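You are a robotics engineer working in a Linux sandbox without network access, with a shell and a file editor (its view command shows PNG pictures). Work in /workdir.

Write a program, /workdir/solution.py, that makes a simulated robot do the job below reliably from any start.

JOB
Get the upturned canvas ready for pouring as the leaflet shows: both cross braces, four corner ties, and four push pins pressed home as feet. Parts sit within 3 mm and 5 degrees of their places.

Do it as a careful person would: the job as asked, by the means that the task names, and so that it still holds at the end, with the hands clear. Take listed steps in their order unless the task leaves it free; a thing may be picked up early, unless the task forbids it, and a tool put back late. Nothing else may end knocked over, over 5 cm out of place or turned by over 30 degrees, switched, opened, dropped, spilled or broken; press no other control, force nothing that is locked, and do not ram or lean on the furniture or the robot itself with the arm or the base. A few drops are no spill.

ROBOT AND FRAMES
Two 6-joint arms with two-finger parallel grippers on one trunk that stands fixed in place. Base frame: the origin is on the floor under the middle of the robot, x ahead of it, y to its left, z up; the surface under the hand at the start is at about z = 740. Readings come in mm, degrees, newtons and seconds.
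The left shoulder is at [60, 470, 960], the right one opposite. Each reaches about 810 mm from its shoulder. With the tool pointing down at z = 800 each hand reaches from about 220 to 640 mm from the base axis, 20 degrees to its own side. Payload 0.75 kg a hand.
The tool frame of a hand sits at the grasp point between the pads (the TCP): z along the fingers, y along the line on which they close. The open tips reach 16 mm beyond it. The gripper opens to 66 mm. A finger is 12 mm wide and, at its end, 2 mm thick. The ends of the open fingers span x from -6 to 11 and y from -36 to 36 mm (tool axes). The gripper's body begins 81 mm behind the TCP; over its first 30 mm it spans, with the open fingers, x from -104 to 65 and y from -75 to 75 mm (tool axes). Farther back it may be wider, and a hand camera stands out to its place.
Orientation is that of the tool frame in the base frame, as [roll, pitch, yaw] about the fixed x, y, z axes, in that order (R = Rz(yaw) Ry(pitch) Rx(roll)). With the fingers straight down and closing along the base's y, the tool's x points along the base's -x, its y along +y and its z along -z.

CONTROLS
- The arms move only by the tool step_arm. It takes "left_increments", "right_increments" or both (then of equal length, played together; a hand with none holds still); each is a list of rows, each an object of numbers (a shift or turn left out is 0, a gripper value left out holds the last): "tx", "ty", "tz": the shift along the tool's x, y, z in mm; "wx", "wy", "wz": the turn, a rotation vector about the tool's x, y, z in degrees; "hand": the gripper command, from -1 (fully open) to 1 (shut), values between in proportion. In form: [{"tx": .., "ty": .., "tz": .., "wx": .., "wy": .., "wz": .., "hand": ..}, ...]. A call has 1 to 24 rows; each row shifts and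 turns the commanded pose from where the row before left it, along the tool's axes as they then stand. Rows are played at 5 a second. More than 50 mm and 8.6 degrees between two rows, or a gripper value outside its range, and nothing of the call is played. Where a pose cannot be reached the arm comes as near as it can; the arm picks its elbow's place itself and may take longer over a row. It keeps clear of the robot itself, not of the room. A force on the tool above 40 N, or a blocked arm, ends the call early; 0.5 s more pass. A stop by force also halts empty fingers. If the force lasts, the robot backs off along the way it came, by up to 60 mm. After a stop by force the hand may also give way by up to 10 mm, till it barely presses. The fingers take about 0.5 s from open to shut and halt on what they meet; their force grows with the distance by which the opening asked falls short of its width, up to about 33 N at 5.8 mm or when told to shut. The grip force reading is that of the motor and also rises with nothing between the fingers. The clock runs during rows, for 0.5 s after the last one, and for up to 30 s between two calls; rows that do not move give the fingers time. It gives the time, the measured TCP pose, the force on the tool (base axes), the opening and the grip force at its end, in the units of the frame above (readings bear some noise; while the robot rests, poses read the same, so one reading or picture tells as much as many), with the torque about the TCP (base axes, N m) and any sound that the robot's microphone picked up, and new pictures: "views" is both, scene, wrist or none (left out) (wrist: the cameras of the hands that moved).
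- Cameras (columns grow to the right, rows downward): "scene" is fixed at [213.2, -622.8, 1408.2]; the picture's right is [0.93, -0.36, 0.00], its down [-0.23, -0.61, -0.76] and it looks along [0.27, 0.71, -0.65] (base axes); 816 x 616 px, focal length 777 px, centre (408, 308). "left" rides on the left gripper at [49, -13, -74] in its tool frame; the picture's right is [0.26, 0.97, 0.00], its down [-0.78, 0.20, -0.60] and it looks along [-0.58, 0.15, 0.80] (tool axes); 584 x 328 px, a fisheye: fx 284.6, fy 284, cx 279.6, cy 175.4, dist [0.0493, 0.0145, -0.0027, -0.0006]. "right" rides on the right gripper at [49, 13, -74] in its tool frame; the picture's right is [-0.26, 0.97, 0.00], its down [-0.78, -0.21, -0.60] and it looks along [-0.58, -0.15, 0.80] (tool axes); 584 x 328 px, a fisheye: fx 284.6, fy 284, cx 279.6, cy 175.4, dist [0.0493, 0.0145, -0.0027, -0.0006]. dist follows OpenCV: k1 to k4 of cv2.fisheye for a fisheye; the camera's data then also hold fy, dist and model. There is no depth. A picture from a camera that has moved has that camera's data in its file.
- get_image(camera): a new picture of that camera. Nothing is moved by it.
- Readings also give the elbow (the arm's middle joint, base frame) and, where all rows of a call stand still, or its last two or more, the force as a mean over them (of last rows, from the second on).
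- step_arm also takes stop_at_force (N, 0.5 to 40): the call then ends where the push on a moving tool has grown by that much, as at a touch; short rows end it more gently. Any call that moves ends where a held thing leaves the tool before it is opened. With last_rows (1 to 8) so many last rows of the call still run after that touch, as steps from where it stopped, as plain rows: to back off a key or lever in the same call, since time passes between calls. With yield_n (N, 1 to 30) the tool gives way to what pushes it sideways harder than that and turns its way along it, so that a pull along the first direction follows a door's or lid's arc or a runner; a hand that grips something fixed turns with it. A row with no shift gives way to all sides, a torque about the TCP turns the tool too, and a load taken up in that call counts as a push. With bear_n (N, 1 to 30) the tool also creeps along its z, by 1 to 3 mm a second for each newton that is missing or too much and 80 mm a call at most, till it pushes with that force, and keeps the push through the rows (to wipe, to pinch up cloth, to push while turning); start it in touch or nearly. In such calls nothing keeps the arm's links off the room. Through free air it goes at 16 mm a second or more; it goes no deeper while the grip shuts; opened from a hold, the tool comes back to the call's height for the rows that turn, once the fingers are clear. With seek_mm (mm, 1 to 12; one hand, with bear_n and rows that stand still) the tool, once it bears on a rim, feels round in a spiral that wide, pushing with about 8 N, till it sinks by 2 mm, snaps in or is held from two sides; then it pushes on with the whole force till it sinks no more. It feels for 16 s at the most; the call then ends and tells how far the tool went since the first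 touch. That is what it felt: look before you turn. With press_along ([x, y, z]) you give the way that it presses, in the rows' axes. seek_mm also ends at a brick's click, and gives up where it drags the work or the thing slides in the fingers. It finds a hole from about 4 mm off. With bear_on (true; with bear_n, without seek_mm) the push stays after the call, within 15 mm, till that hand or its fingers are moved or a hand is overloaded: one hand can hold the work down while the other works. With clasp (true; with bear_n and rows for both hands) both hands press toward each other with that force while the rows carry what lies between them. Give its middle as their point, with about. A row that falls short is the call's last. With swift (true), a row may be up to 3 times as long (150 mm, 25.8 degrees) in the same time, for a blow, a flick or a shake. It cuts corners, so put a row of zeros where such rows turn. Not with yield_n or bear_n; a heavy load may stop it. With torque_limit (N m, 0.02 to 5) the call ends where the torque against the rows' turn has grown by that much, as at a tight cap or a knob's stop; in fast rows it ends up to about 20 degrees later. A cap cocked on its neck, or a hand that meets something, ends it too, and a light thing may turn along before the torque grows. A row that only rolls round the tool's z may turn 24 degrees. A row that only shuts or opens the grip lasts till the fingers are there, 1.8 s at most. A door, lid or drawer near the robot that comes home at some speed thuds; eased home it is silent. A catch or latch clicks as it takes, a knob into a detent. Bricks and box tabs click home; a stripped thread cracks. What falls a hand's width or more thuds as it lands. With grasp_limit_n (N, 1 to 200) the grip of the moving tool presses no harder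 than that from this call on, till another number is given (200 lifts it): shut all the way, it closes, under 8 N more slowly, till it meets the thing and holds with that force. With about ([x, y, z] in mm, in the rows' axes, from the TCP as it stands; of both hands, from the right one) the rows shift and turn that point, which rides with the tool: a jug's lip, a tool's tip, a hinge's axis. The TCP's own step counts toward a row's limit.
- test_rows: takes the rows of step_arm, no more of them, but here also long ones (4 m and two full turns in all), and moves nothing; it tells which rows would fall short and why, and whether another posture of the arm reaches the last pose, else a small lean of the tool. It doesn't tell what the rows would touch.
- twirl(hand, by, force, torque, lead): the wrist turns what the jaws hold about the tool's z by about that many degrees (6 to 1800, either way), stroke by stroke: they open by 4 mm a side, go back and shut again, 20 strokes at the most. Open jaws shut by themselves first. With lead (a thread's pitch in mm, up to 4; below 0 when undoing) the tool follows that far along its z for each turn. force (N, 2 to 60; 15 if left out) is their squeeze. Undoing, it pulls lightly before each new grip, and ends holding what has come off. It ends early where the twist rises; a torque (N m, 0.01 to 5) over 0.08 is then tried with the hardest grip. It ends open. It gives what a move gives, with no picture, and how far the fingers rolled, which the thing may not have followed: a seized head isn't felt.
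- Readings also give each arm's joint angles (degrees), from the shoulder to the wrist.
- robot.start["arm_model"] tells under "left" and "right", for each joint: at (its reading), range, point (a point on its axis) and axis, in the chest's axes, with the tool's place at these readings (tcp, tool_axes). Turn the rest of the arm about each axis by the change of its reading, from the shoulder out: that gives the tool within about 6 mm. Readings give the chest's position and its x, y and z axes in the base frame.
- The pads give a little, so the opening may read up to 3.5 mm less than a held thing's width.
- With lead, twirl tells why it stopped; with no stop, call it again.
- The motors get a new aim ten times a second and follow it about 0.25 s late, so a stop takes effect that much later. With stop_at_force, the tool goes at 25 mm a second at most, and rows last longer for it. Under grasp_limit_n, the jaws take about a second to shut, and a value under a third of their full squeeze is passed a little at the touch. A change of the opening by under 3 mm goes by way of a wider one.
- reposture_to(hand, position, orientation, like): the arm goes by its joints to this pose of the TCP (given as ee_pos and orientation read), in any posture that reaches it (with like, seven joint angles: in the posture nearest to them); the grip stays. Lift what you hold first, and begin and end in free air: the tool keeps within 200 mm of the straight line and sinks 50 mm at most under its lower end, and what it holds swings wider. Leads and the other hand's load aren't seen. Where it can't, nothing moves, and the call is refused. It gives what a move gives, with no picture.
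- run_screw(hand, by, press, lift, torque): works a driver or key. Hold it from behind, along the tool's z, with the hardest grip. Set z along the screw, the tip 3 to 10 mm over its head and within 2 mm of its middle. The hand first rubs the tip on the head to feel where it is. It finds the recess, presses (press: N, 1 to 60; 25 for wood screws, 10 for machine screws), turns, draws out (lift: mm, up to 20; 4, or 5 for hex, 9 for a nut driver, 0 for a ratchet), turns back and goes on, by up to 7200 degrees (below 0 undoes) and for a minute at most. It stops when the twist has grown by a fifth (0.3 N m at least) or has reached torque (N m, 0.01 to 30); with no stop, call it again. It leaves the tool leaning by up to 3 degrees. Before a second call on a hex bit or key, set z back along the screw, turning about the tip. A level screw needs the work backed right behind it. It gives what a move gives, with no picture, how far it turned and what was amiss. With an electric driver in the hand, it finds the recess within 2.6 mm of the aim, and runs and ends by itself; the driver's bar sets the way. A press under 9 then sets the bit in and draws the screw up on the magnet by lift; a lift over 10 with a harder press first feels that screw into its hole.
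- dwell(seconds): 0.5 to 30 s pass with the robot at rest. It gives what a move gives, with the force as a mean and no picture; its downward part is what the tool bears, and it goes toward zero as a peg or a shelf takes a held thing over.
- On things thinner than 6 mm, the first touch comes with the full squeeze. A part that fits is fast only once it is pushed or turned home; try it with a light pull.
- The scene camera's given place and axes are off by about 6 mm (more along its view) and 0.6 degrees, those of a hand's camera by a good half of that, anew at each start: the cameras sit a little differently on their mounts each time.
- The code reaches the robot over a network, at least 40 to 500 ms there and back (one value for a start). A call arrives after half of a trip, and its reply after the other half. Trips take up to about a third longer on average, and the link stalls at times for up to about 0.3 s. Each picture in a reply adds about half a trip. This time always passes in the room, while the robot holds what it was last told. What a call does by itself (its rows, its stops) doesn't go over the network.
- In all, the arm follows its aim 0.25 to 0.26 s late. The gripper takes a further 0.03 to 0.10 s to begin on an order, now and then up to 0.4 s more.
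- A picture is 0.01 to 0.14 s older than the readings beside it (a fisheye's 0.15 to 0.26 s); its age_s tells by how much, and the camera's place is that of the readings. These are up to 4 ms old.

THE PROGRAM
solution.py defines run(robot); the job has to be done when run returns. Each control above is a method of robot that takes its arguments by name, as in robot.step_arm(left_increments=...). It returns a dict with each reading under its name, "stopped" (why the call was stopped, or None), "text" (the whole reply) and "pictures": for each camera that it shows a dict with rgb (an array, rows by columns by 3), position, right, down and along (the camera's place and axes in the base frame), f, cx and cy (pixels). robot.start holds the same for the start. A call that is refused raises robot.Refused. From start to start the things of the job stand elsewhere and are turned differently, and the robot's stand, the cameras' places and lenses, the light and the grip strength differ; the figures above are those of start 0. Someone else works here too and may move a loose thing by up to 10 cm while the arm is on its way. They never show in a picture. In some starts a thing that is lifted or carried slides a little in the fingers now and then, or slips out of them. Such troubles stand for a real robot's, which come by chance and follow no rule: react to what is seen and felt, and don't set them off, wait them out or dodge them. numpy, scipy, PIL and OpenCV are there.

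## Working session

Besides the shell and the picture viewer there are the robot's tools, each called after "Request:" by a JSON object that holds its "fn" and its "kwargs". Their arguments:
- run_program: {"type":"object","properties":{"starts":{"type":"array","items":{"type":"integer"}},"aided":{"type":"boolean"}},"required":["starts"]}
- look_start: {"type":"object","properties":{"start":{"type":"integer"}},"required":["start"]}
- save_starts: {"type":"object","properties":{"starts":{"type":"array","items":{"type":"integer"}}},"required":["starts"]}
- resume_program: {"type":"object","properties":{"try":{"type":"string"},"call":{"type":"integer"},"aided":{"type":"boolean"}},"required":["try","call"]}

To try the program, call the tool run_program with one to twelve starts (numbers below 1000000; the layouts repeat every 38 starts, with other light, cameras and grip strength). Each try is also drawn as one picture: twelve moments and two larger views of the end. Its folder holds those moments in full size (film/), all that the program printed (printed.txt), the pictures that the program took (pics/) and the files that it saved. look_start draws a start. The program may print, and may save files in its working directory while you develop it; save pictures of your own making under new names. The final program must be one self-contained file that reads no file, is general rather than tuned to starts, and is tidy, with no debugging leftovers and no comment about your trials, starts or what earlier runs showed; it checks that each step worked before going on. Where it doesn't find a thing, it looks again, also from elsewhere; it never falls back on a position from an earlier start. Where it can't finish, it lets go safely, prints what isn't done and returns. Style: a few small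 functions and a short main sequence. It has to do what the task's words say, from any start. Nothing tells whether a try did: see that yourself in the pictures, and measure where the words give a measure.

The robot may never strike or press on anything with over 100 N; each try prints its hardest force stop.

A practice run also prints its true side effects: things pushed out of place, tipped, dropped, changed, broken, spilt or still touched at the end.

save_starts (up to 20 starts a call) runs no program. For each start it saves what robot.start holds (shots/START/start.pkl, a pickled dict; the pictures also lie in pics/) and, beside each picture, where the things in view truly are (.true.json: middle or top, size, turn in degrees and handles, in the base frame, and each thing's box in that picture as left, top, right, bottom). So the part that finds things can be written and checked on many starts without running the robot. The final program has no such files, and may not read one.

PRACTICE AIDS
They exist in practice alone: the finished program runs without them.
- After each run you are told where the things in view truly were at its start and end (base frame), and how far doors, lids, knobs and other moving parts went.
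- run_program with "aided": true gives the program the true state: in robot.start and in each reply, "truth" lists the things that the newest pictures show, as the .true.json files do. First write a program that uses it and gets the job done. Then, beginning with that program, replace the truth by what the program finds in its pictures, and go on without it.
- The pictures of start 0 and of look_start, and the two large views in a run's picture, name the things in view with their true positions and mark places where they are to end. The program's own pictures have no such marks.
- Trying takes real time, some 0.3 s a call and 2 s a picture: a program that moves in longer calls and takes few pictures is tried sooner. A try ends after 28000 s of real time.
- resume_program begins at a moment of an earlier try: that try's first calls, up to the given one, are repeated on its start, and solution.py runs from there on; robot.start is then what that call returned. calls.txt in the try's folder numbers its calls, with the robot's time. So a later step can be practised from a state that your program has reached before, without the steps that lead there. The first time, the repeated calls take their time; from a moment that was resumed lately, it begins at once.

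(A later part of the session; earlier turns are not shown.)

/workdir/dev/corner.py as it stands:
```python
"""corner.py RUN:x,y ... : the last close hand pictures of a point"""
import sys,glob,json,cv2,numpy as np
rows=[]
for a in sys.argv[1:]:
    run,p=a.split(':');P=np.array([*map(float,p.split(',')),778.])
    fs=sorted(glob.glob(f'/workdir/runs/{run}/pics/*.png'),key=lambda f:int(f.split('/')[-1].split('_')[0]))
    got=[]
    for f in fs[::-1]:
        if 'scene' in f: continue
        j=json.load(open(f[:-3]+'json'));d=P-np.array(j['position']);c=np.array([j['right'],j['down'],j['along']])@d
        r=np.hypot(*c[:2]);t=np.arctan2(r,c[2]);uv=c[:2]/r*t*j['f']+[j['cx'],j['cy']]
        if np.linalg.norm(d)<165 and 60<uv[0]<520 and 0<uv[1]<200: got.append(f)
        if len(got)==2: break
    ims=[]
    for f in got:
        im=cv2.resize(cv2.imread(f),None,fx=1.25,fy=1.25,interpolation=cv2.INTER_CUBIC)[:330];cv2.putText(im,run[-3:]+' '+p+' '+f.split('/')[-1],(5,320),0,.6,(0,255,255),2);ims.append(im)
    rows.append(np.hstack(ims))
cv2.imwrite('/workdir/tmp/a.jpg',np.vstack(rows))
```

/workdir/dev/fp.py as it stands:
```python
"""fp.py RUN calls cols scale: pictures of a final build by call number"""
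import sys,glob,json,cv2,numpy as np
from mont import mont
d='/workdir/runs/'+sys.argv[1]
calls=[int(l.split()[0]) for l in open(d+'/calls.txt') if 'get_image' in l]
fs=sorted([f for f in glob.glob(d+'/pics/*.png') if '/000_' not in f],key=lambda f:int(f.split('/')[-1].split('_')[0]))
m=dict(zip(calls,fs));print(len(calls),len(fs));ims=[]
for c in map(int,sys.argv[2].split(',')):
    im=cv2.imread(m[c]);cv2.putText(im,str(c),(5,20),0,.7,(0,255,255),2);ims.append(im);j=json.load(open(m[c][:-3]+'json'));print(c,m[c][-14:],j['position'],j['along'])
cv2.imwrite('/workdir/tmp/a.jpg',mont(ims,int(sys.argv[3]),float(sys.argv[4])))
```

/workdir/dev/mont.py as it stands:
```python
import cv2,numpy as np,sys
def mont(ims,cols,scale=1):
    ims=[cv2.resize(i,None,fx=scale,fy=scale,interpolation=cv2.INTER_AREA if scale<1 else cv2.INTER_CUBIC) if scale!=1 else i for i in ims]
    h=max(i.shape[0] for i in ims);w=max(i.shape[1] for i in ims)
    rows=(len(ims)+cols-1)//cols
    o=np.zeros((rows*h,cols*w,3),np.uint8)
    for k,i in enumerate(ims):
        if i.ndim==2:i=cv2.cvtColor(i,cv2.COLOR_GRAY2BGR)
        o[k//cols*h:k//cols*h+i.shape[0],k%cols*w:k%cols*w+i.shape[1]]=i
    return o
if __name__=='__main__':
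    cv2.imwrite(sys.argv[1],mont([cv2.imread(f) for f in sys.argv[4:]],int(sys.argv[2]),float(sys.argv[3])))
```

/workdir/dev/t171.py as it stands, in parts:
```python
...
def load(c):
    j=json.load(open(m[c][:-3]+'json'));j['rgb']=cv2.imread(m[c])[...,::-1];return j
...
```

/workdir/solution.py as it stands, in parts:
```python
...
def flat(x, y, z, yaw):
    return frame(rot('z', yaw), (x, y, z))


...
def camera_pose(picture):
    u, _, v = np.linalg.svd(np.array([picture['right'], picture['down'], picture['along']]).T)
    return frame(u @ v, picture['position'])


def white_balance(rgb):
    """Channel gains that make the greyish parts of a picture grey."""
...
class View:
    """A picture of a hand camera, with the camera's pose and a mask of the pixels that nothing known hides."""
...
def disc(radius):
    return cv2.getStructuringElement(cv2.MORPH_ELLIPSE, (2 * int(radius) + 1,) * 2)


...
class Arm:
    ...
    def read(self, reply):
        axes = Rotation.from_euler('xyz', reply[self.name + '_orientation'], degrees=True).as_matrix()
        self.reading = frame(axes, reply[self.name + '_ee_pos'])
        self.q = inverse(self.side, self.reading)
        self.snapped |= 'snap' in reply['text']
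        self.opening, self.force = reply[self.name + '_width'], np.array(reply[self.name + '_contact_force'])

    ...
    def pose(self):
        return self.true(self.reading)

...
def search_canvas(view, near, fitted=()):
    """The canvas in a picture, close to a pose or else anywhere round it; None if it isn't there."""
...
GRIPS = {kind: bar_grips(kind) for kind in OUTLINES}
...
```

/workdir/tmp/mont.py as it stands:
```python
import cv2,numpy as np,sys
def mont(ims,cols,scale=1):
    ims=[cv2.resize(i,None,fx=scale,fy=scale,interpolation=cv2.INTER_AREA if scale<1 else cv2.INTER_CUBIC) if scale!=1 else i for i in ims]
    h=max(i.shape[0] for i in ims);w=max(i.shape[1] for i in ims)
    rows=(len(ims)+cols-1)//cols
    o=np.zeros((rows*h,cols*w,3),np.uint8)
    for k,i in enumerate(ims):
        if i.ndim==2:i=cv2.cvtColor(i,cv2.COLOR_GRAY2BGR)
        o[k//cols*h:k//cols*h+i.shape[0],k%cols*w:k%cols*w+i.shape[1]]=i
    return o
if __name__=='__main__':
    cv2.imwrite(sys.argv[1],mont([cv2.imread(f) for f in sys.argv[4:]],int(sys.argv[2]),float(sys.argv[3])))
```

View /workdir/runs/055_start174/film.png

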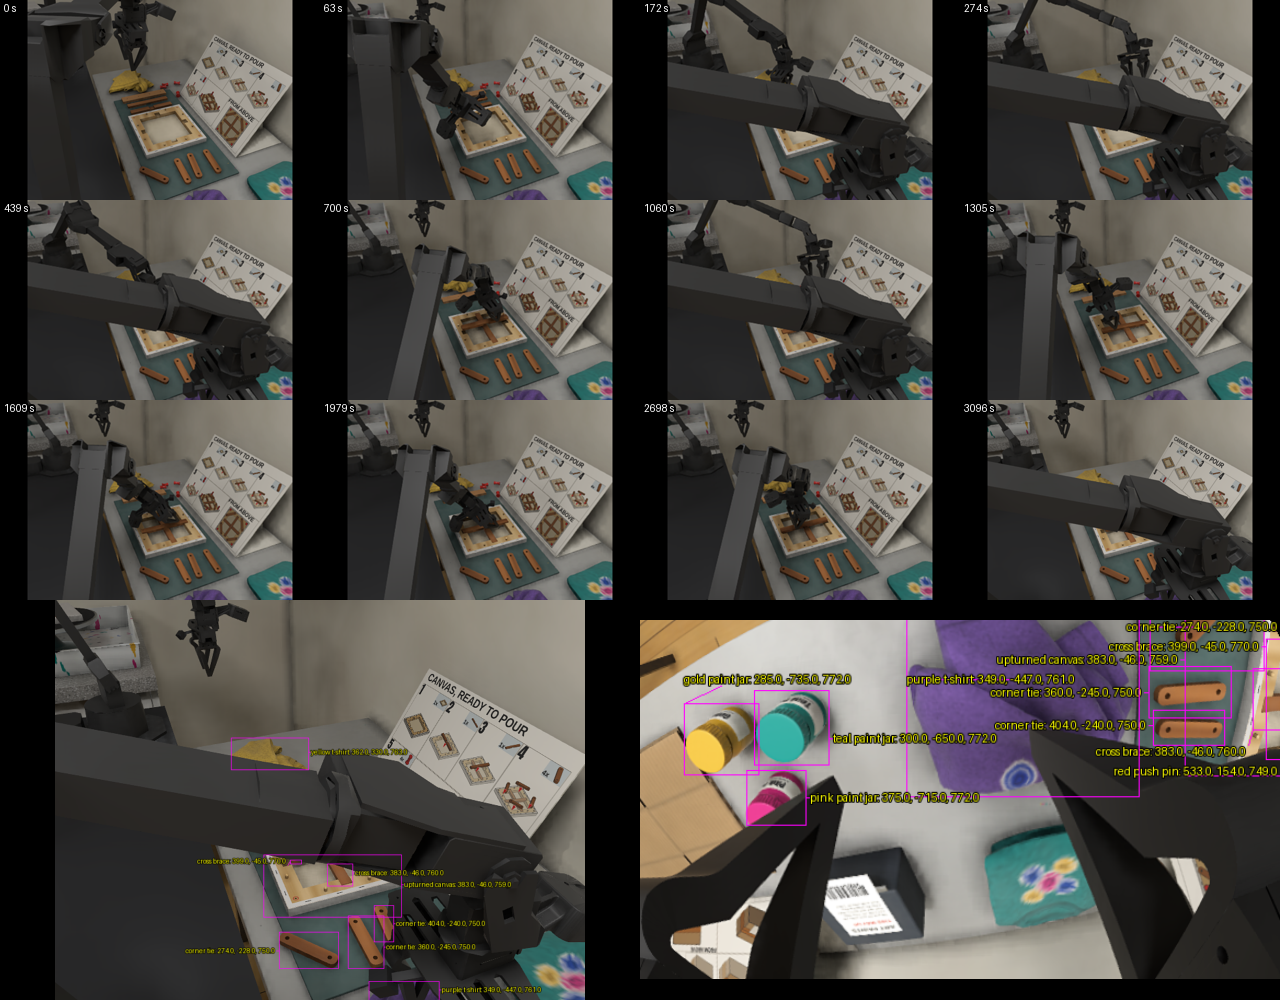

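```bash
cd /workdir; grep get_image runs/055_start174/calls.txt | awk '$1>60 && $1<420{printf "%s ",$1}'; python3 - <<'P'
import ast
src=open('/workdir/solution.py').read()
for n in ast.parse(src).body:
    if getattr(n,'name','') in ('find_bars','plan','brace_kind','notch_sign','tell_braces'):
        print(ast.get_source_segment(src,n),'\n')
print([n.name for n in ast.parse(src).body if hasattr(n,'name')][45:])
P
```

```text
61 63 70 76 79 81 83 85 88 90 92 94 96 98 100 103 105 107 109 112 114 116 118 120 122 124 127 129 131 133 136 138 140 142 144 146 148 150 152 159 161 172 179 197 199 201 203 205 212 215 223 239 245 256 264 280 283 285 288 290 292 294 297 299 301 303 305 307 310 316 326 328 330 332 334 337 339 341 343 345 347 351 357 363 365 371 383 395 402 413 419 def find_bars(bench, views):
    """The loose braces and ties. They are looked for on the board first, then on top of other things."""
    bars, known = [], bench.fitted_parts()
    for height in (BOARD + 7, FRAME_TOP, FRAME_TOP + 11):
        brown = bench_map(views, bar_brown, height) - .3
        for kind, count in (('upper brace', 2), ('tie', 4)):
            for _ in range(count - sum(HALF_SIZE[part.kind] == HALF_SIZE[kind] for part in known + bars)):
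                for box in [(bench.board @ HOLDER, np.add(HOLDER_HALF, 2))] + [part.box(3) for part in known + bars]:
                    erase(brown, box)
                score, cell, yaw = match_rectangle(brown + .3, HALF_SIZE[kind], range(0, 180, 3))
                guess = flat(*cell_place(*cell), height - 2, yaw)
                fit = fit_bar(kind, best_views(views, guess[:3, 3], 4), guess, (5, 5, 6, .5, 6, 4), (14, 10, 7, 5, 3, 2))
                if score < (.45 if kind == 'tie' else .62) or fit.share < .45:
                    break
                bars.append(Part(kind, fit.pose))
        if sum(part.kind != 'pin' for part in known + bars) == 6:
            break
    laps = {part: lap_sign(views, part.pose) for part in bars if part.kind != 'tie' and not known}
    if laps and max(laps.values()) > (.1 if len(laps) == 1 else .04):
        max(laps, key=laps.get).kind = 'lower brace'
    return bars 

def plan(bench, slot):
    """The next move toward filling a slot.

    A propped pin is first laid somewhere safe. Pins in the holder come last, as drawing them may rock the board.
    """
    parts = [part for part in bench.loose if part.kind == slot.kind]
    moves = (moves_toward(bench, PIN_SLOTS[0], [part for part in bench.loose if propped(bench, part)], due=False)
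             or moves_toward(bench, slot, [part for part in parts if hemmed_in(bench, part)])
             or moves_toward(bench, slot, [part for part in parts if not in_holder(bench, part.kind, part.pose)])
             or moves_toward(bench, slot, [part for part in parts if in_holder(bench, part.kind, part.pose)])
             or [move for part in parts if part.kind != 'pin' for move in shoves(bench, part)])
    if not moves:
        raise Trouble(f'no {slot.kind} can be ' + ('reached' if parts else 'found'))
    return min(moves, key=lambda move: move.cost) 

['hand_points', 'cells', 'cell_place', 'Part', 'Bench', 'strain', 'travel', 'cross', 'park', 'aimed', 'solve_errors', 'past_parts', 'search_canvas', 'calibrate', 'board_green', 'bar_brown', 'pin_red', 'cloth_dye', 'fuse', 'bench_map', 'match_rectangle', 'erase', 'find_fixtures', 'map_cloth', 'best_views', 'lap_sign', 'find_bars', 'solve_pin', 'above_table', 'find_pins', 'past_leaflet', 'past_canvas', 'survey', 'Grip', 'Hold', 'Move', 'bar_grips', 'pin_grip', 'end_grips', 'touches', 'crowding', 'holds', 'ways_to_take', 'hemmed_in', 'propped', 'in_holder', 'least_cost', 'fenced', 'resting_places', 'moves_between', 'cheapest', 'detours', 'moves_toward', 'shoves', 'plan', 'upright_spread', 'fit_part', 'convincing', 'viewpoints', 'study_pin', 'sight', 'sight_held', 'sight_canvas', 'inspect', 'in_place', 'locate_canvas', 'reach_for', 'draw_out', 'despite_slip', 'pick', 'carry', 'let_go', 'lay_down', 'put_back', 'outlook', 'stand_off', 'line_up', 'seat_bar', 'press_pin', 'lower_tips', 'shove', 'press_head', 'firmly_held', 'install', 'advance', 'withdraw', 'find_everything', 'confirm', 'open_slots', 'work', 'finish', 'run']
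```

```bash
cd /workdir/dev && python3 fp.py 055_start174 63,70,76,79,98,100,152,161,172,179,199,201,205,215,223,239,280,283,310,316 4 .66 >/dev/null
```

```text
(no output)
```

View /workdir/tmp/a.jpg

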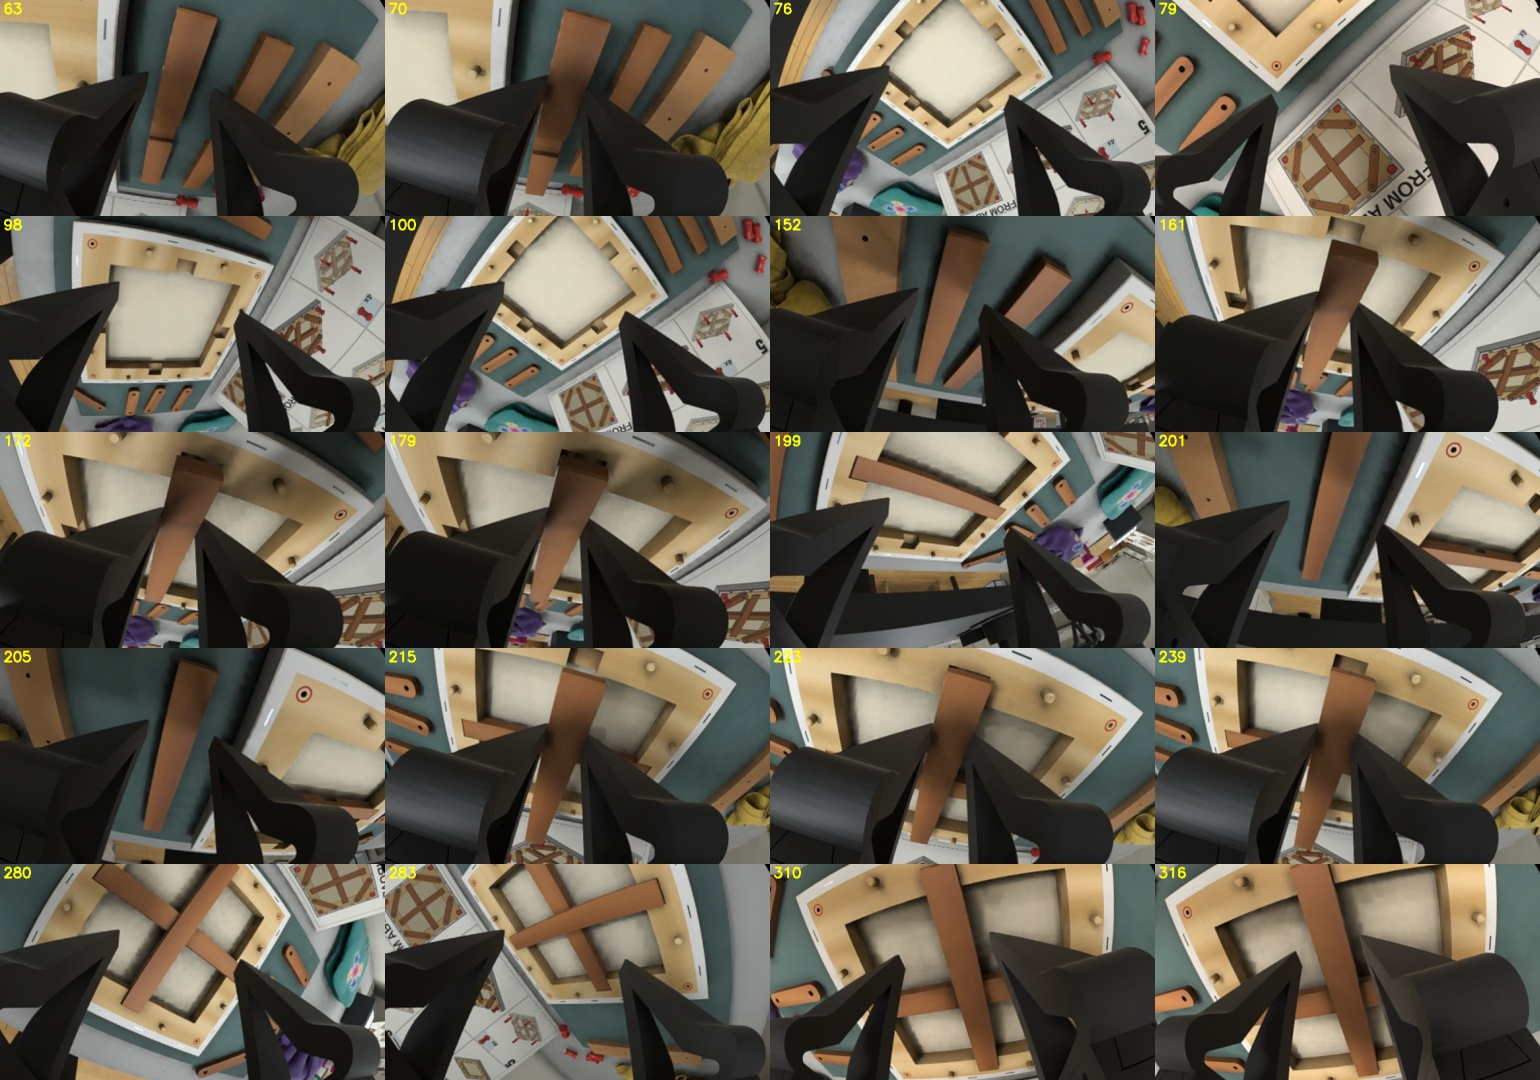

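```bash
cd /workdir && cmp solution.py old/solution_055_final.py; python3 dev/corner.py 055_start178:578,41 055_start178:394,43 055_start179:558,-151 && python3 - <<'P'
import cv2,glob,numpy as np
a=cv2.resize(cv2.imread('tmp/a.jpg'),None,fx=.7,fy=.7,interpolation=cv2.INTER_AREA)
fs=sorted(glob.glob('runs/055_start179/film/*'))[:12]
ims=[]
for f in fs:
    im=cv2.resize(cv2.imread(f)[:,55:585],(255,192),interpolation=cv2.INTER_AREA);cv2.putText(im,f.split('_')[-1][:-4],(3,14),0,.5,(0,255,255),1);ims.append(im)
b=np.vstack([np.hstack(ims[i:i+4]) for i in (0,4,8)])
cv2.imwrite('tmp/a.jpg',np.vstack([a[:,:1020],b]))
P
```

```text
(no output)
```

View /workdir/tmp/a.jpg

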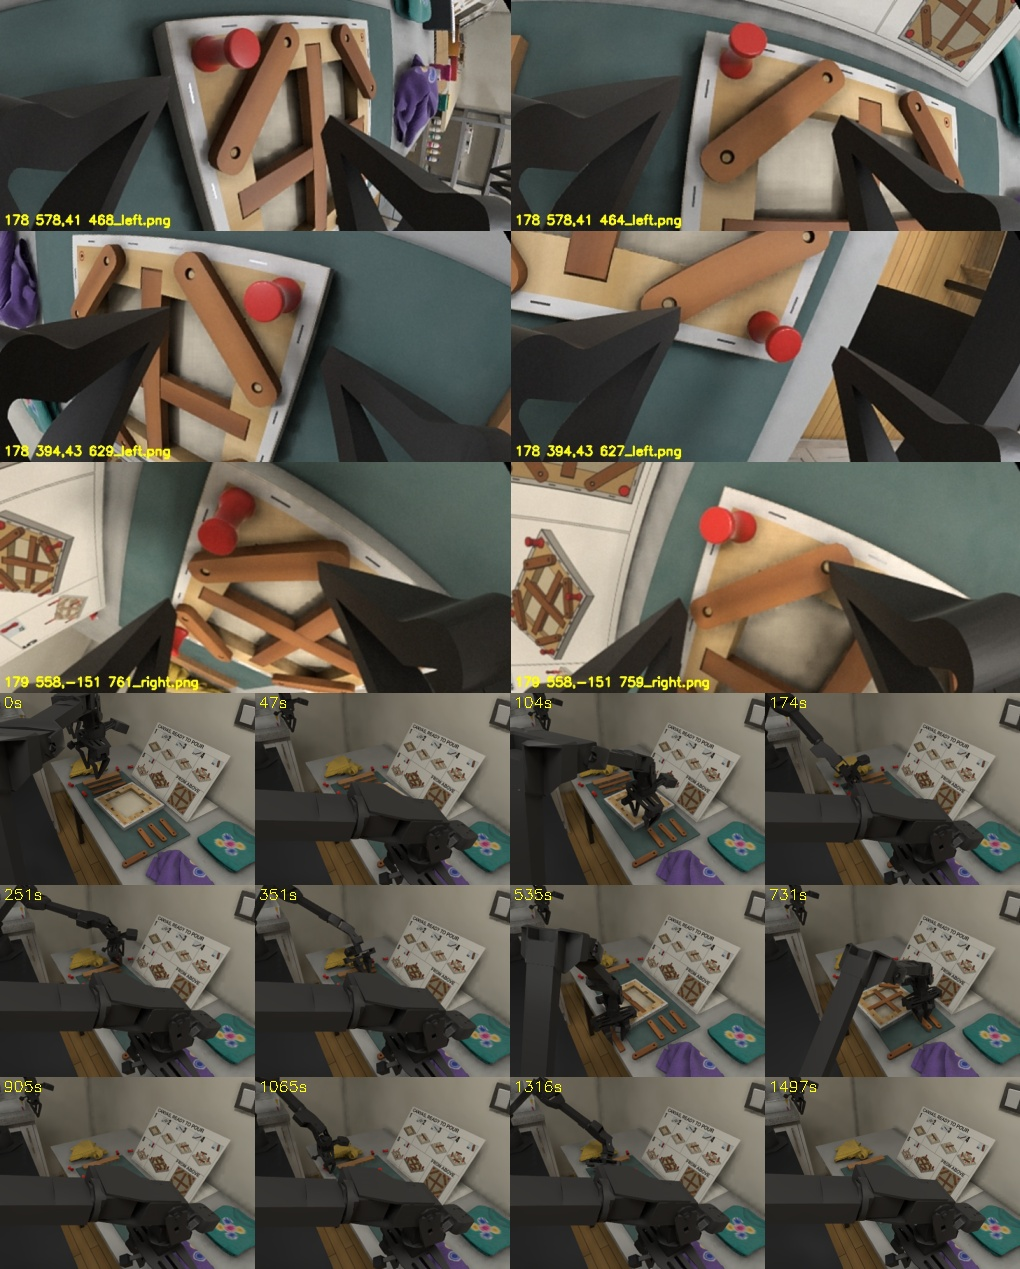

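```bash
cd /workdir && python3 - <<'P'
import ast,re
src=open('/workdir/solution.py').read()
for n in ast.parse(src).body:
    if getattr(n,'name','') in ('hand_points','Part','strain','travel','cross','park','lap_sign','bar_grips','holds','ways_to_take','resting_places','moves_between','cheapest','detours','moves_toward','sight','sight_held','reach_for','carry','let_go','lay_down'):
        print(ast.get_source_segment(src,n),'\n')
    if getattr(n,'name','')=='Arm':
        for m in n.body:
            if m.name in ('settle','fingers','look','ease'): print(ast.get_source_segment(src,m),'\n')
print(re.findall(r'^GRIPS.*|^JOINT.*|^PARK.*',src,re.M))
P
```

```text
def settle(self, goal, point=FINGERTIP, level=.5, height=1., turn=1., yaw=None, tries=20):
        """Bring a point of the tool to within level and height (mm) and turn (degrees) of a pose."""
        stuck = np.zeros(6)
        for k in range(tries):
            miss = apply(goal, point) - apply(self.pose, point)
            twisted = untwist(goal @ inv(self.pose))[3:]
            leaning, turned = norm(twisted[:2]) > turn, abs(twisted[2]) > (yaw or turn)
            if norm(miss[:2]) < level and abs(miss[2]) < height and not leaning and not turned:
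                return True
            need, slopes = self.joints(goal) - self.q, self.jacobian(point)[:3]
            if not leaning and norm(miss) < 4:
                need[3:] = 0, 0, twisted[2] / self.pose[2, 2] * turned
            if abs(miss[2]) < height / 2:
                need[:3] = np.insert(np.linalg.solve(slopes[:2, [0, 2]], (miss - slopes[:, 3:] @ need[3:])[:2]), 1, 0)
            else:
                need[:3] = np.linalg.solve(slopes[:, :3], miss - slopes[:, 3:] @ need[3:])
            active = abs(need) > np.r_[.4 * level / norm(slopes.T[:3]), .15, .15, .05]
            way, before = np.sign(need) * active, self.q
            free_play = np.maximum(.75 * DEAD_BAND - way * (self.aim - self.q), 0)
            relax = .3 * (self.q - self.aim) * ~active
            self.play([self.aim + way * (free_play + .75 * abs(need) + .04 * stuck) + relax], step=4, touching=k > 0)
            stuck = np.minimum(stuck + 1, 3) * active * (way * (self.q - before) < .25 * abs(need))
        return False 

def ease(self):
        """Stop pushing: aim at where the arm is."""
        self.play([self.q], touching=True) 

def fingers(self, opening, gently=False):
        self.grip = float(np.clip(1 - 2 * opening / WIDE, -1, 1))
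        self.play([], rest=8 if gently else 3, grasp_limit_n=LIGHT_SQUEEZE if gently else FULL_SQUEEZE) 

def look(self, margin=6):
        return self.photo().past_fingers(self.pose, self.opening, margin) 

def hand_points(opening):
    """Points on the fingers, the two camera housings, the body and the wrist, in the tool frame."""
    points = []
    for finger in finger_corners(opening):
        for low, high, n in zip(finger, finger[1:], (16, 2, 2, 3)):
            sections = np.linspace(low, high, n)
            points.append(np.linspace(sections[:, [0, 1, 0, 2]], sections[:, [2, 3, 1, 3]], 5).reshape(-1, 3))
    blocks = [((54, 0, -86), (11, 26, 11)), ((-79, 0, -119), (27, 24, 21)), ((0, 0, -91), (33, 75, 13)),
              ((0, 0, -170), (35, 35, 65))]
    return np.vstack(points + [box_skin(shift(*middle), half, 15) for middle, half in blocks]) 

class Part:
    kind: str
    pose: np.ndarray
    studied: bool = False
    approaches: int = 0

    def box(self, grow=0):
        return self.pose, np.add(HALF_SIZE[self.kind], grow) 

def strain(arm, pose, opening=WIDE):
    """How awkward a pose is for an arm: 0 is easy, infinite is out of reach or too near the robot's own body."""
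    q = arm.joints(pose)
    spare = np.array([q[2] - 38, q[4] - 16, 120 - q[4], 2 * (69.5 - q[1]), 135 - abs(q[3]), 3 * (170 - abs(q[5])), 22])
    if spare.min() >= 0 and pose[0, 3] < BODY_FRONT + 220:
        hand = apply(forward(arm.side, q), hand_points(opening))
        spare[-1] = 3 * np.maximum(hand[:, 0] - BODY_FRONT, hand[:, 2] - BODY_TOP).min()
    return np.inf if spare.min() < 0 else (np.maximum(1 - spare / 22, 0) ** 2).sum() * 6 

def travel(bench, arm, goal, load=np.zeros((0, 3)), **options):
    """Go up, across and down to a pose, as low as is clear. The other arm first gets out of the way."""
    for other in bench.arms:
        if other is not arm:
            park(bench, other)
    arm.parked = False
    cross(bench, arm, goal, load, **options) 

def cross(bench, arm, goal, load=np.zeros((0, 3)), **options):
    body = np.vstack([hand_points(round(arm.opening)), hand_points(round(WIDE * (1 - arm.grip) / 2)), load])
    for level in np.arange(TABLE + 32, TABLE + 200, 8):
        ends = [arm.joints(shift(z=max(0, level - apply(pose, body)[:, 2].min())) @ pose) for pose in (arm.pose, goal)]
        way = np.linspace(*ends, 2 + int(np.abs((ends[1] - ends[0]) * [1, 1, 1, .4, .4, .2]).max()))
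        if all(bench.headroom(apply(arm.true(forward(arm.side, q)), body), 14) > 10 for q in way):
            break
    arm.follow([*ends, arm.joints(goal)], 30 if len(load) else 42, **options) 

def park(bench, arm):
    if not arm.parked:
        cross(bench, arm, frame(DOWN, (290, 510 * arm.side, 960)))
        arm.parked = True 

def lap_sign(views, pose):
    """How clearly the top of a brace is cut across near its middle."""
    points = apply(pose @ shift(z=HALF_SIZE['upper brace'][2]), lattice((45, 6), 1))
    steps = []
    for view in best_views(views, pose[:3, 3], 4):
        light = np.log(sample(view.light, view.project(points)).mean(0) + 1)
        step = abs(light[3:] - light[:-3])
        steps.append(step[29:59].max() - np.percentile(np.r_[step[:26], step[62:]], 70))
    return np.median(steps) 

def bar_grips(kind):
    """Grips across a bar: where along it, and how the hand leans. The first places show the camera both ends."""
    places = {4: 0, 20: 1, -14: 1.5} if kind == 'tie' else {46: 0, 57: 1, 27: 1, -27: 3, -46: 4}
    return [Grip(frame(rot('y', lean) @ DOWN, (-along, 0, 2 - HALF_SIZE[kind][2] + 4.5 * abs(rot('y', lean)[0, 2]))) @ TIP,
                 BAR_WIDTH, cost + ((lean - 8) / 25) ** 2)
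            for along, cost in places.items() for lean in range(-32, 49, 8)] 

def holds(bench, kind, pose, options, rolls=range(0, 360, 15), skews=(0,)):
    """For each arm and grip among the options, the best way to hold a part in this pose, where there is one."""
    best, rolls = {}, [roll for roll in rolls if kind == 'pin' or roll in (0, 180)]
    for skew, roll, (arm, grip) in itertools.product(skews, rolls, options):
        turned, limit = pose @ frame(rot('z', roll)), best[arm, grip].cost if (arm, grip) in best else np.inf
        tool = frame(rot('z', skew) @ turned[:3, :3], turned[:3, 3]) @ grip.tool
        if tool[2, 2] > -.55 or abs(tool[2, 1]) > .55:
            continue
        cost = strain(arm, tool, grip.width + 15) + grip.cost / 2 + 12 * tool[2, 1] ** 2 + abs(skew) / 4
        cost += sum(5 * np.exp(-(norm(untwist(inv(tool) @ failed.tool)) / 18) ** 2) + .7 * (failed.grip is grip)
                    for failed in bench.failed_holds)
        if cost < limit:
            extra, lift, opening = crowding(bench, tool, grip.width + abs(skew) // 4)
            if cost + extra < limit:
                best[arm, grip] = Hold(cost + extra, grip, shift(z=lift) @ tool, turned, opening)
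    return best 

def ways_to_take(bench, part, options):
    """The holds on a loose part. An awkward pin may be taken askew, as it turns when the fingers shut."""
    if part.kind != 'pin':
        return holds(bench, part.kind, part.pose, options)
    all_skews = (0, -8, 8, -14, 14, -20, 20, -26, 26, -32, 32)
    for good_enough, step, skews in ((7, 15, (0,)), (19, 10, (0, -14, 14)), (0, 3, all_skews)):
        ways = holds(bench, 'pin', unrolled(part.pose), options, range(0, 360, step), skews)
        if least_cost(ways.values()) < good_enough:
            break
    return ways 

def resting_places(bench, kind):
    """Free places where a part may be laid down for another grip, each with a cost: on the canvas, board or table."""
    spots = [(0, spot) for spot in lattice((105, 245), 35).reshape(-1, 3) + BOARD_HALF[2] * UP
             if abs(apply(inv(bench.canvas) @ bench.board, spot)[:2]).max() > CANVAS_HALF]
    if kind == 'pin':
        if len(bench.fitted) >= 6:
            yield from ((1, bench.canvas @ pin_pose((-86, 0, PIN_RADIUS), azimuth, 90)) for azimuth in range(150, 211, 10))
        spots += [(3, np.array([x, y, -BOARD_HALF[2]])) for x in (120, 150) for y in (300, 335, 370)]
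        places = [(cost, pin_pose(apply(bench.board, spot + PIN_RADIUS * UP), azimuth, 90))
                  for cost, spot in spots for azimuth in range(90, 271, 20)]
        places = [(cost - 1.5 * fenced(bench, pose), pose) for cost, pose in places]
    else:
        half = HALF_SIZE[kind][2]
        if kind == 'tie':
            yield from ((8, bench.canvas @ flat(0, 0, half, yaw)) for yaw in (-55, -45, -35, 35, 45, 55))
        places = [(cost, bench.board @ flat(*spot + half * UP, yaw)) for cost, spot in spots for yaw in range(0, 180, 20)]
        places += [(cost, bench.board @ flat(-BOARD_HALF[0] - gap, y, half - BOARD_HALF[2], 90))
                   for cost, gap in ((2, 27), (5, 33)) for y in range(-150, 151, 25)]
    for cost, pose in places:
        under = cells(box_skin(pose, np.add(HALF_SIZE[kind], 5), 8))
        ground = pose[2, 3] - min(HALF_SIZE[kind])
        if bench.heights[0][under].min() > ground - 2 and bench.heights[6][under].max() < ground + 2:
            yield cost + (bench.heights[14][under].max() > ground + 2), pose 

def moves_between(part, takes, puts, extra, final):
    return [Move(takes[arm, grip].cost + put.cost + extra, arm, part, takes[arm, grip], put, final)
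            for (arm, grip), put in puts.items() if (arm, grip) in takes] 

def cheapest(options, count):
    return [key for arm in {arm for arm, _ in options}
            for key in sorted((key for key in options if key[0] is arm), key=lambda key: options[key].cost)[:count]] 

def detours(bench, kind, takes, fits, breadth):
    """Moves to places from where a part can be fitted, by so many of the best grips."""
    bench.redraw()
    useful, moves = {key for ways in takes.values() for key in cheapest(ways, breadth)}, []
    for cost, pose in resting_places(bench, kind):
        onward = holds(bench, kind, pose, cheapest(fits, breadth), (0, 180))
        if onward:
            cost += 6 + min(hold.cost + fits[key].cost for key, hold in onward.items())
            puts = holds(bench, kind, pose, useful, (-20, 0, 20, 160, 180, 200))
            moves += [move for part in takes for move in moves_between(part, takes[part], puts, cost, False)]
    return moves 

def moves_toward(bench, slot, parts, due=True):
    """Moves of these parts straight into a slot that is due, and if none is easy, to places that allow a better grip."""
    takes, moves, options = {}, [], list(itertools.product(bench.arms, GRIPS[slot.kind]))
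    for part in parts:
        bench.redraw(but=part)
        takes[part] = ways_to_take(bench, part, options)
        fits = holds(bench, slot.kind, bench.canvas @ slot.pose, [(arm, grip) for arm, grip in options if grip.can_fit])
        if due:
            moves += moves_between(part, takes[part], fits, 0, True)
    for breadth, good_enough in ((8, 7), (40, 18)):
        if any(takes.values()) and least_cost(moves) > good_enough:
            moves += detours(bench, slot.kind, takes, fits, breadth)
    bench.redraw()
    return moves 

def sight(bench, arm, part):
    """Refine the pose of a loose part from where the hand is. Gives how far it was off."""
    view = past_canvas(bench, arm.look(), part.pose[:3, 3])
    spread = upright_spread(part.pose, 4, 1, 12, 3) if part.kind == 'pin' else upright_spread(part.pose, 4, 1.5, 5, 4)
    fit = fit_part([view], part, spread)
    if not convincing(fit, part.kind):
        raise Trouble(f'the {part.kind} is no longer where it was seen')
    moved = norm(box_corners(*part.box()) - box_corners(fit.pose, HALF_SIZE[part.kind])).max()
    part.pose = fit.pose
    return moved 

def sight_held(move):
    """See anew how the part sits in the fingers."""
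    arm, part, photo = move.arm, move.part, move.arm.photo()
    view, part.pose = photo.past_fingers(arm.pose, arm.opening), arm.pose @ move.held
    fit = fit_part([photo], part, (3, 2, 3, 1, 8, 1)) if part.kind == 'pin' else fit_part([view], part, (2, .7, 2, 1, 3, 1))
    if arm.opening < 7 or not convincing(fit, part.kind):
        raise Trouble(f'the {part.kind} has slipped')
    part.pose, move.held, move.view = fit.pose, inv(arm.pose) @ fit.pose, view 

def reach_for(bench, move):
    """Bring the open fingers round a part. Gives False if it lies so that the move must be planned anew."""
    arm, part = move.arm, move.part
    part.pose, grip, leeway = move.take.part, inv(move.take.part) @ move.take.tool, max(0, part.approaches - 2)
    arm.grip, part.approaches = -.5, part.approaches + 1
    travel(bench, arm, shift(z=35) @ move.take.tool, rest=1)
    if sight(bench, arm, part) > 6 + 2 * leeway:
        return False
    arm.grip = 1 - 2 * move.take.opening / WIDE
    above = shift(z=max(box_corners(*part.box())[:, 2].max() - (part.pose @ grip @ inv(TIP))[2, 3] + 3, 14))
    arm.move(above @ part.pose @ grip, 8)
    arm.settle(above @ part.pose @ grip, level=1.8, height=3, turn=1.5, tries=8)
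    if sight(bench, arm, part) > 4 + leeway:
        return False
    part.approaches = 0
    arm.glide(part.pose @ grip, level=1.2, pace=5, tries=10)
    miss = arm.miss(part.pose @ grip, FINGERTIP)
    if norm(miss[:3]) > 4:
        raise Trouble(f'the fingers did not get round the {part.kind}')
    if arm.force[2] > 5:
        arm.move(shift(z=1 + max(miss[2], 0)) @ arm.pose, 4)
    return True 

def carry(bench, move, goal):
    load = box_skin(move.held, np.add(HALF_SIZE[move.part.kind], 4), 10)
    travel(bench, move.arm, goal @ inv(move.held), load, rest=1) 

def let_go(arm, opening, rise=30):
    arm.ease()
    arm.fingers(opening)
    arm.move(shift(z=rise) @ arm.pose, 6, rest=1) 

def lay_down(bench, move, put):
    """Set the part on a place, with the hand as planned there however the part has turned in the fingers.

    A pin that hangs by its ends is pushed level against the ground, as the least fall would set it rolling.
    """
    arm, place = move.arm, frame(put.tool[:3, :3], put.part[:3, 3])
    carry(bench, move, shift(z=20) @ place @ frame(move.held[:3, :3]))
    if not arm.loaded:
        raise Trouble(f'the {move.part.kind} has slipped')
    with contextlib.suppress(Trouble):
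        sight_held(move)
    goal = place @ shift(*-move.held[:3, 3])
    arm.settle(shift(z=14) @ goal, level=2.5, height=6, turn=1.5, tries=6)
    arm.glide(shift(z=-4 * put.grip.gentle) @ goal, move.held[:3, 3], level=2.5, pace=5, tries=10)
    move.part.pose = frame(put.part[:3, :3], [*(arm.pose @ move.held)[:2, 3], put.part[2, 3]])
    let_go(arm, min(put.opening, put.grip.width + 9)) 

['GRIPS = {kind: bar_grips(kind) for kind in OUTLINES}', "GRIPS['pin'] = [pin_grip(way * lean) for lean in (4, 20, 35, 40, 45, 50, 65, 78, 90, 105, 120, 135) for way in (1, -1)]", "GRIPS['pin'] += end_grips(90) + end_grips(-90)"]
```

```bash
cd /workdir
cp -r src old/src_055; grep -h -i "lap" runs/05[23]_*/dbg.txt | head -40 | cut -c1-90; grep -n -A14 "^def study_pin\|^def best_views" src/*.py | cut -d- -f3- | head -40; sed -n 1,25p dev/ov.py; cat src/z_*.py | head -60
cat > dev/t179.py <<'P'
import sys,glob,json,cv2,numpy as np
sys.path.insert(0,'/workdir')
from solution import *
d='/workdir/runs/055_start179'
calls=[int(l.split()[0]) for l in open(d+'/calls.txt') if 'get_image' in l]
fs=sorted([f for f in glob.glob(d+'/pics/*.png') if '/000_' not in f],key=lambda f:int(f.split('/')[-1].split('_')[0]))
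low=1e9
for c,f in zip(calls,fs):
    j=json.load(open(f[:-3]+'json'));low=min(low,j['position'][2])
    if j['position'][2]<900 or c>330: continue
    j['rgb']=cv2.imread(f)[...,::-1];v=View(j,camera_pose(j),white_balance(j['rgb']))
    v.clear=v.clear*(cv2.erode((v.light>130).astype('u1'),disc(1))|(v.red>.12))
    fit=search_canvas(v,flat(480,-60,764,8))
    if fit: print(c,f[-9:-4],fit.pose[:2,3].round(),'lowest cam',low);low=1e9
P
python3 dev/t179.py
```

```text
55 120s lap [0.58 0.34 0.62 0.36]
55 120s lap [0.01 0.01 0.01 0.  ]
57 144s lap [0.01 0.   0.01 0.53]
57 144s lap [0.57 0.41 0.48 0.44]
59 118s lap [0.34 0.51 0.4  0.39]
59 118s lap [0.01 0.02 0.01 0.02]
88 187s lap [0.01 0.01 0.01 0.25]
88 187s lap [0.5  5.49 0.33 0.52]
93 206s lap [0.63 0.6  0.55 0.47]
93 206s lap [0.   0.   0.01 0.01]
59 125s lap [0.01 0.4  0.01 0.01]
59 125s lap [0.6  0.4  0.4  0.42]
57 123s lap [0.43 0.52 0.31 0.28]
57 123s lap [0.   0.01 0.01 0.01]
59 135s lap [0.49 0.3  0.56 0.37]
59 135s lap [0.01 0.   0.01 0.01]
55 118s lap [0.49 0.67 0.34 0.44]
55 118s lap [0.   0.   0.01 0.01]
59 131s lap [0.   0.01 4.79 0.01]
59 131s lap [0.54 0.72 0.36 0.35]
59 121s lap [0.47 0.62 0.31 0.36]
59 121s lap [0.01 0.01 0.55 0.01]
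59 134s lap [0.02 0.   4.83 0.02]
59 134s lap [0.52 0.45 0.32 0.2 ]
55 115s lap [0.01 0.   0.01 0.01]
55 115s lap [0.54 0.41 0.33 0.39]
59 135s lap [0.   0.   0.02 0.02]
59 135s lap [0.72 0.52 0.42 0.61]
57 128s lap [0.01 0.01 4.41 0.01]
57 128s lap [0.61 0.59 0.53 0.48]
57 134s lap [0.01 0.01 0.01 0.02]
57 134s lap [0.29 0.37 0.27 0.27]
59 139s lap [0.58 0.36 0.49 0.36]
59 139s lap [0.01 0.01 0.01 0.  ]
59 145s lap [0.01 0.03 0.   0.  ]
59 145s lap [0.39 0.51 0.44 0.42]
55 117s lap [0.6  0.38 0.61 0.4 ]
55 117s lap [0.   0.   0.02 0.  ]
55 115s lap [0.51 0.34 0.58 0.37]
55 115s lap [0.   0.01 0.01 0.01]
src/g_survey.py:90:def best_views(views, point, count):
    def merit(view):
        toward = view.camera[:3, 3] - point
        return view.sees(point + lattice((15, 15), 15).reshape(-1, 3)).mean() ** 2 * toward[2] / norm(toward) ** 2

    return sorted(views, key=merit, reverse=True)[:count]


def lap_sign(views, pose):
    """How clearly the top of a brace is cut across near its middle."""
    points = apply(pose @ shift(z=HALF_SIZE['upper brace'][2]), lattice((45, 6), 1))
    steps = []
    for view in best_views(views, pose[:3, 3], 4):
        light = np.log(sample(view.light, view.project(points)).mean(0) + 1)
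        step = abs(light[3:] - light[:-3])

src/i_act.py:53:def study_pin(bench, part):
    """Look at a pin from several sides, till it is clear how it lies and where its needle is."""
    centre, views = part.pose[:3, 3], []
    arm, poses = viewpoints(bench, centre, 5, 125)
    for pose in poses:
        arm.grip = -1.
        travel(bench, arm, pose, rest=1)
        views.append(past_canvas(bench, arm.look(), centre))
        if len(views) > 1:
            fit, certainty = solve_pin(views, centre)
            note(study=fit.pose, views=len(views), certainty=certainty)  # DBG
            if fit.share < .3:
                raise Trouble('a pin is no longer where it was seen')
            if certainty > .22 and fit.share > .7:
                break
from lib import *
import sys
def fitsof(d):
    o={}
    for e in load(d):
        if 'fit' in e:o.setdefault(e['n'],[]).append((e['kind'],e['fit']))
        if 'study' in e:o.setdefault(e['n'],[]).append(('pin',e['study']))
    return o
def draw(v,F,k=2):
    im=cv2.resize(v.bgr,None,fx=k,fy=k,interpolation=cv2.INTER_CUBIC)
    for kind,P in F:
        if kind=='pin':drawpin(v,P,im,k=k);continue
        E=canvas_edges(v,P) if kind=='canvas' else bar_edges(kind,v,P)
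        _,_,off,seen=find_edges(v,P,E,2)
        for u,o,s in zip(v.project(apply(P,E[:,:3])),off,seen):
            if s:cv2.circle(im,tuple((((u+.5)*k-.5)*16).astype(int).tolist()),14,((0,255,0) if kind!='canvas' else (255,120,0)) if abs(o)<1.2 else (255,0,255),-1,cv2.LINE_AA,4)
    return im
if __name__=='__main__':
    d=rundir(sys.argv[1]);F=fitsof(d);B=looks(d);ims=[]
    box=[int(x) for x in sys.argv[4].split(',')] if len(sys.argv)>4 else [100,0,470,280];k=float(sys.argv[5]) if len(sys.argv)>5 else 2
    for n in map(int,sys.argv[2].split(',')):
        b=min(B,key=lambda b:abs(b['n']-abs(n)));im=draw(mkview(b),F.get(b['n'],[]) if n>0 else [],k)[int(box[1]*k):int(box[3]*k),int(box[0]*k):int(box[2]*k)].copy();cv2.putText(im,str(b['n']),(5,20),0,.6,(0,255,255),2);ims.append(im)
    cv2.imwrite('/workdir/tmp/a.jpg',mont(ims,int(sys.argv[3]) if len(sys.argv)>3 else 2))
3 _left [514. -28.] lowest cam 1014.9
7 _left [511. -38.] lowest cam 885.0
9 _left [498. -49.] lowest cam 926.9
11 _left [501. -43.] lowest cam 924.5
13 _left [517. -40.] lowest cam 923.7
17 _left [509. -44.] lowest cam 883.9
19 _left [509. -42.] lowest cam 909.2
22 right [510. -55.] lowest cam 1009.7
26 right [498. -49.] lowest cam 893.0
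28 right [498. -51.] lowest cam 947.4
30 right [508. -49.] lowest cam 914.8
32 right [508. -54.] lowest cam 936.2
34 right [507. -61.] lowest cam 905.0
36 right [497. -56.] lowest cam 956.9
38 right [509. -52.] lowest cam 912.2
40 right [509. -54.] lowest cam 931.0
46 right [505. -52.] lowest cam 955.4
49 _left [512. -30.] lowest cam 942.9
51 _left [518. -33.] lowest cam 953.3
55 _left [512. -52.] lowest cam 932.7
57 _left [515. -49.] lowest cam 916.7
59 _left [512. -39.] lowest cam 933.7
96 _left [470. -55.] lowest cam 815.3
103 right [459. -84.] lowest cam 943.5
105 right [459. -75.] lowest cam 954.7
108 _left [469. -53.] lowest cam 957.9
118 _left [468. -65.] lowest cam 908.8
140 _left [452. -68.] lowest cam 868.6
277 _left [467. -66.] lowest cam 856.1cat: 'src/z_*.py': No such file or directory
```

```bash
cd /workdir && sed -n 59,97p runs/055_start179/calls.txt | awk '{printf "%s%s ",$1,($4=="get_image"?"*":"")}'; echo; cat runs/05[23]_*/dbg.txt runs/04[27]_*/dbg.txt | grep " lap " | python3 -c "
import sys,numpy as np
R=[sorted(map(float,l.split('[')[1].strip(' ]\n').split())) for l in sys.stdin]
print(len(R),sorted(r[1] for r in R))"; cd dev; C=$(grep get_image ../runs/055_start179/calls.txt | awk '$1>=59 && $1<=96{printf "%s,",$1}' | sed 's/,$//'); python3 fp.py 055_start179 $C 4 .55 >/dev/null
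```

```text
59* 60 61* 62 63* 64 65 66* 67 68* 69 70 71* 72 73* 74 75* 76 77 78 79 80 81* 82 83* 84 85* 86 87 88 89 90 91 92 93 94 95 96* 97 
98 [0.0, 0.0, 0.0, 0.0, 0.0, 0.0, 0.0, 0.0, 0.0, 0.0, 0.0, 0.0, 0.0, 0.0, 0.01, 0.01, 0.01, 0.01, 0.01, 0.01, 0.01, 0.01, 0.01, 0.01, 0.01, 0.01, 0.01, 0.01, 0.01, 0.01, 0.01, 0.01, 0.01, 0.01, 0.01, 0.01, 0.01, 0.01, 0.01, 0.01, 0.01, 0.01, 0.01, 0.01, 0.01, 0.01, 0.01, 0.02, 0.02, 0.27, 0.3, 0.31, 0.32, 0.34, 0.34, 0.34, 0.34, 0.35, 0.35, 0.36, 0.36, 0.36, 0.36, 0.36, 0.37, 0.37, 0.37, 0.37, 0.38, 0.38, 0.39, 0.39, 0.39, 0.39, 0.39, 0.39, 0.4, 0.4, 0.4, 0.4, 0.42, 0.42, 0.42, 0.43, 0.43, 0.44, 0.44, 0.45, 0.46, 0.47, 0.47, 0.48, 0.5, 0.5, 0.52, 0.53, 0.54, 0.55]
```

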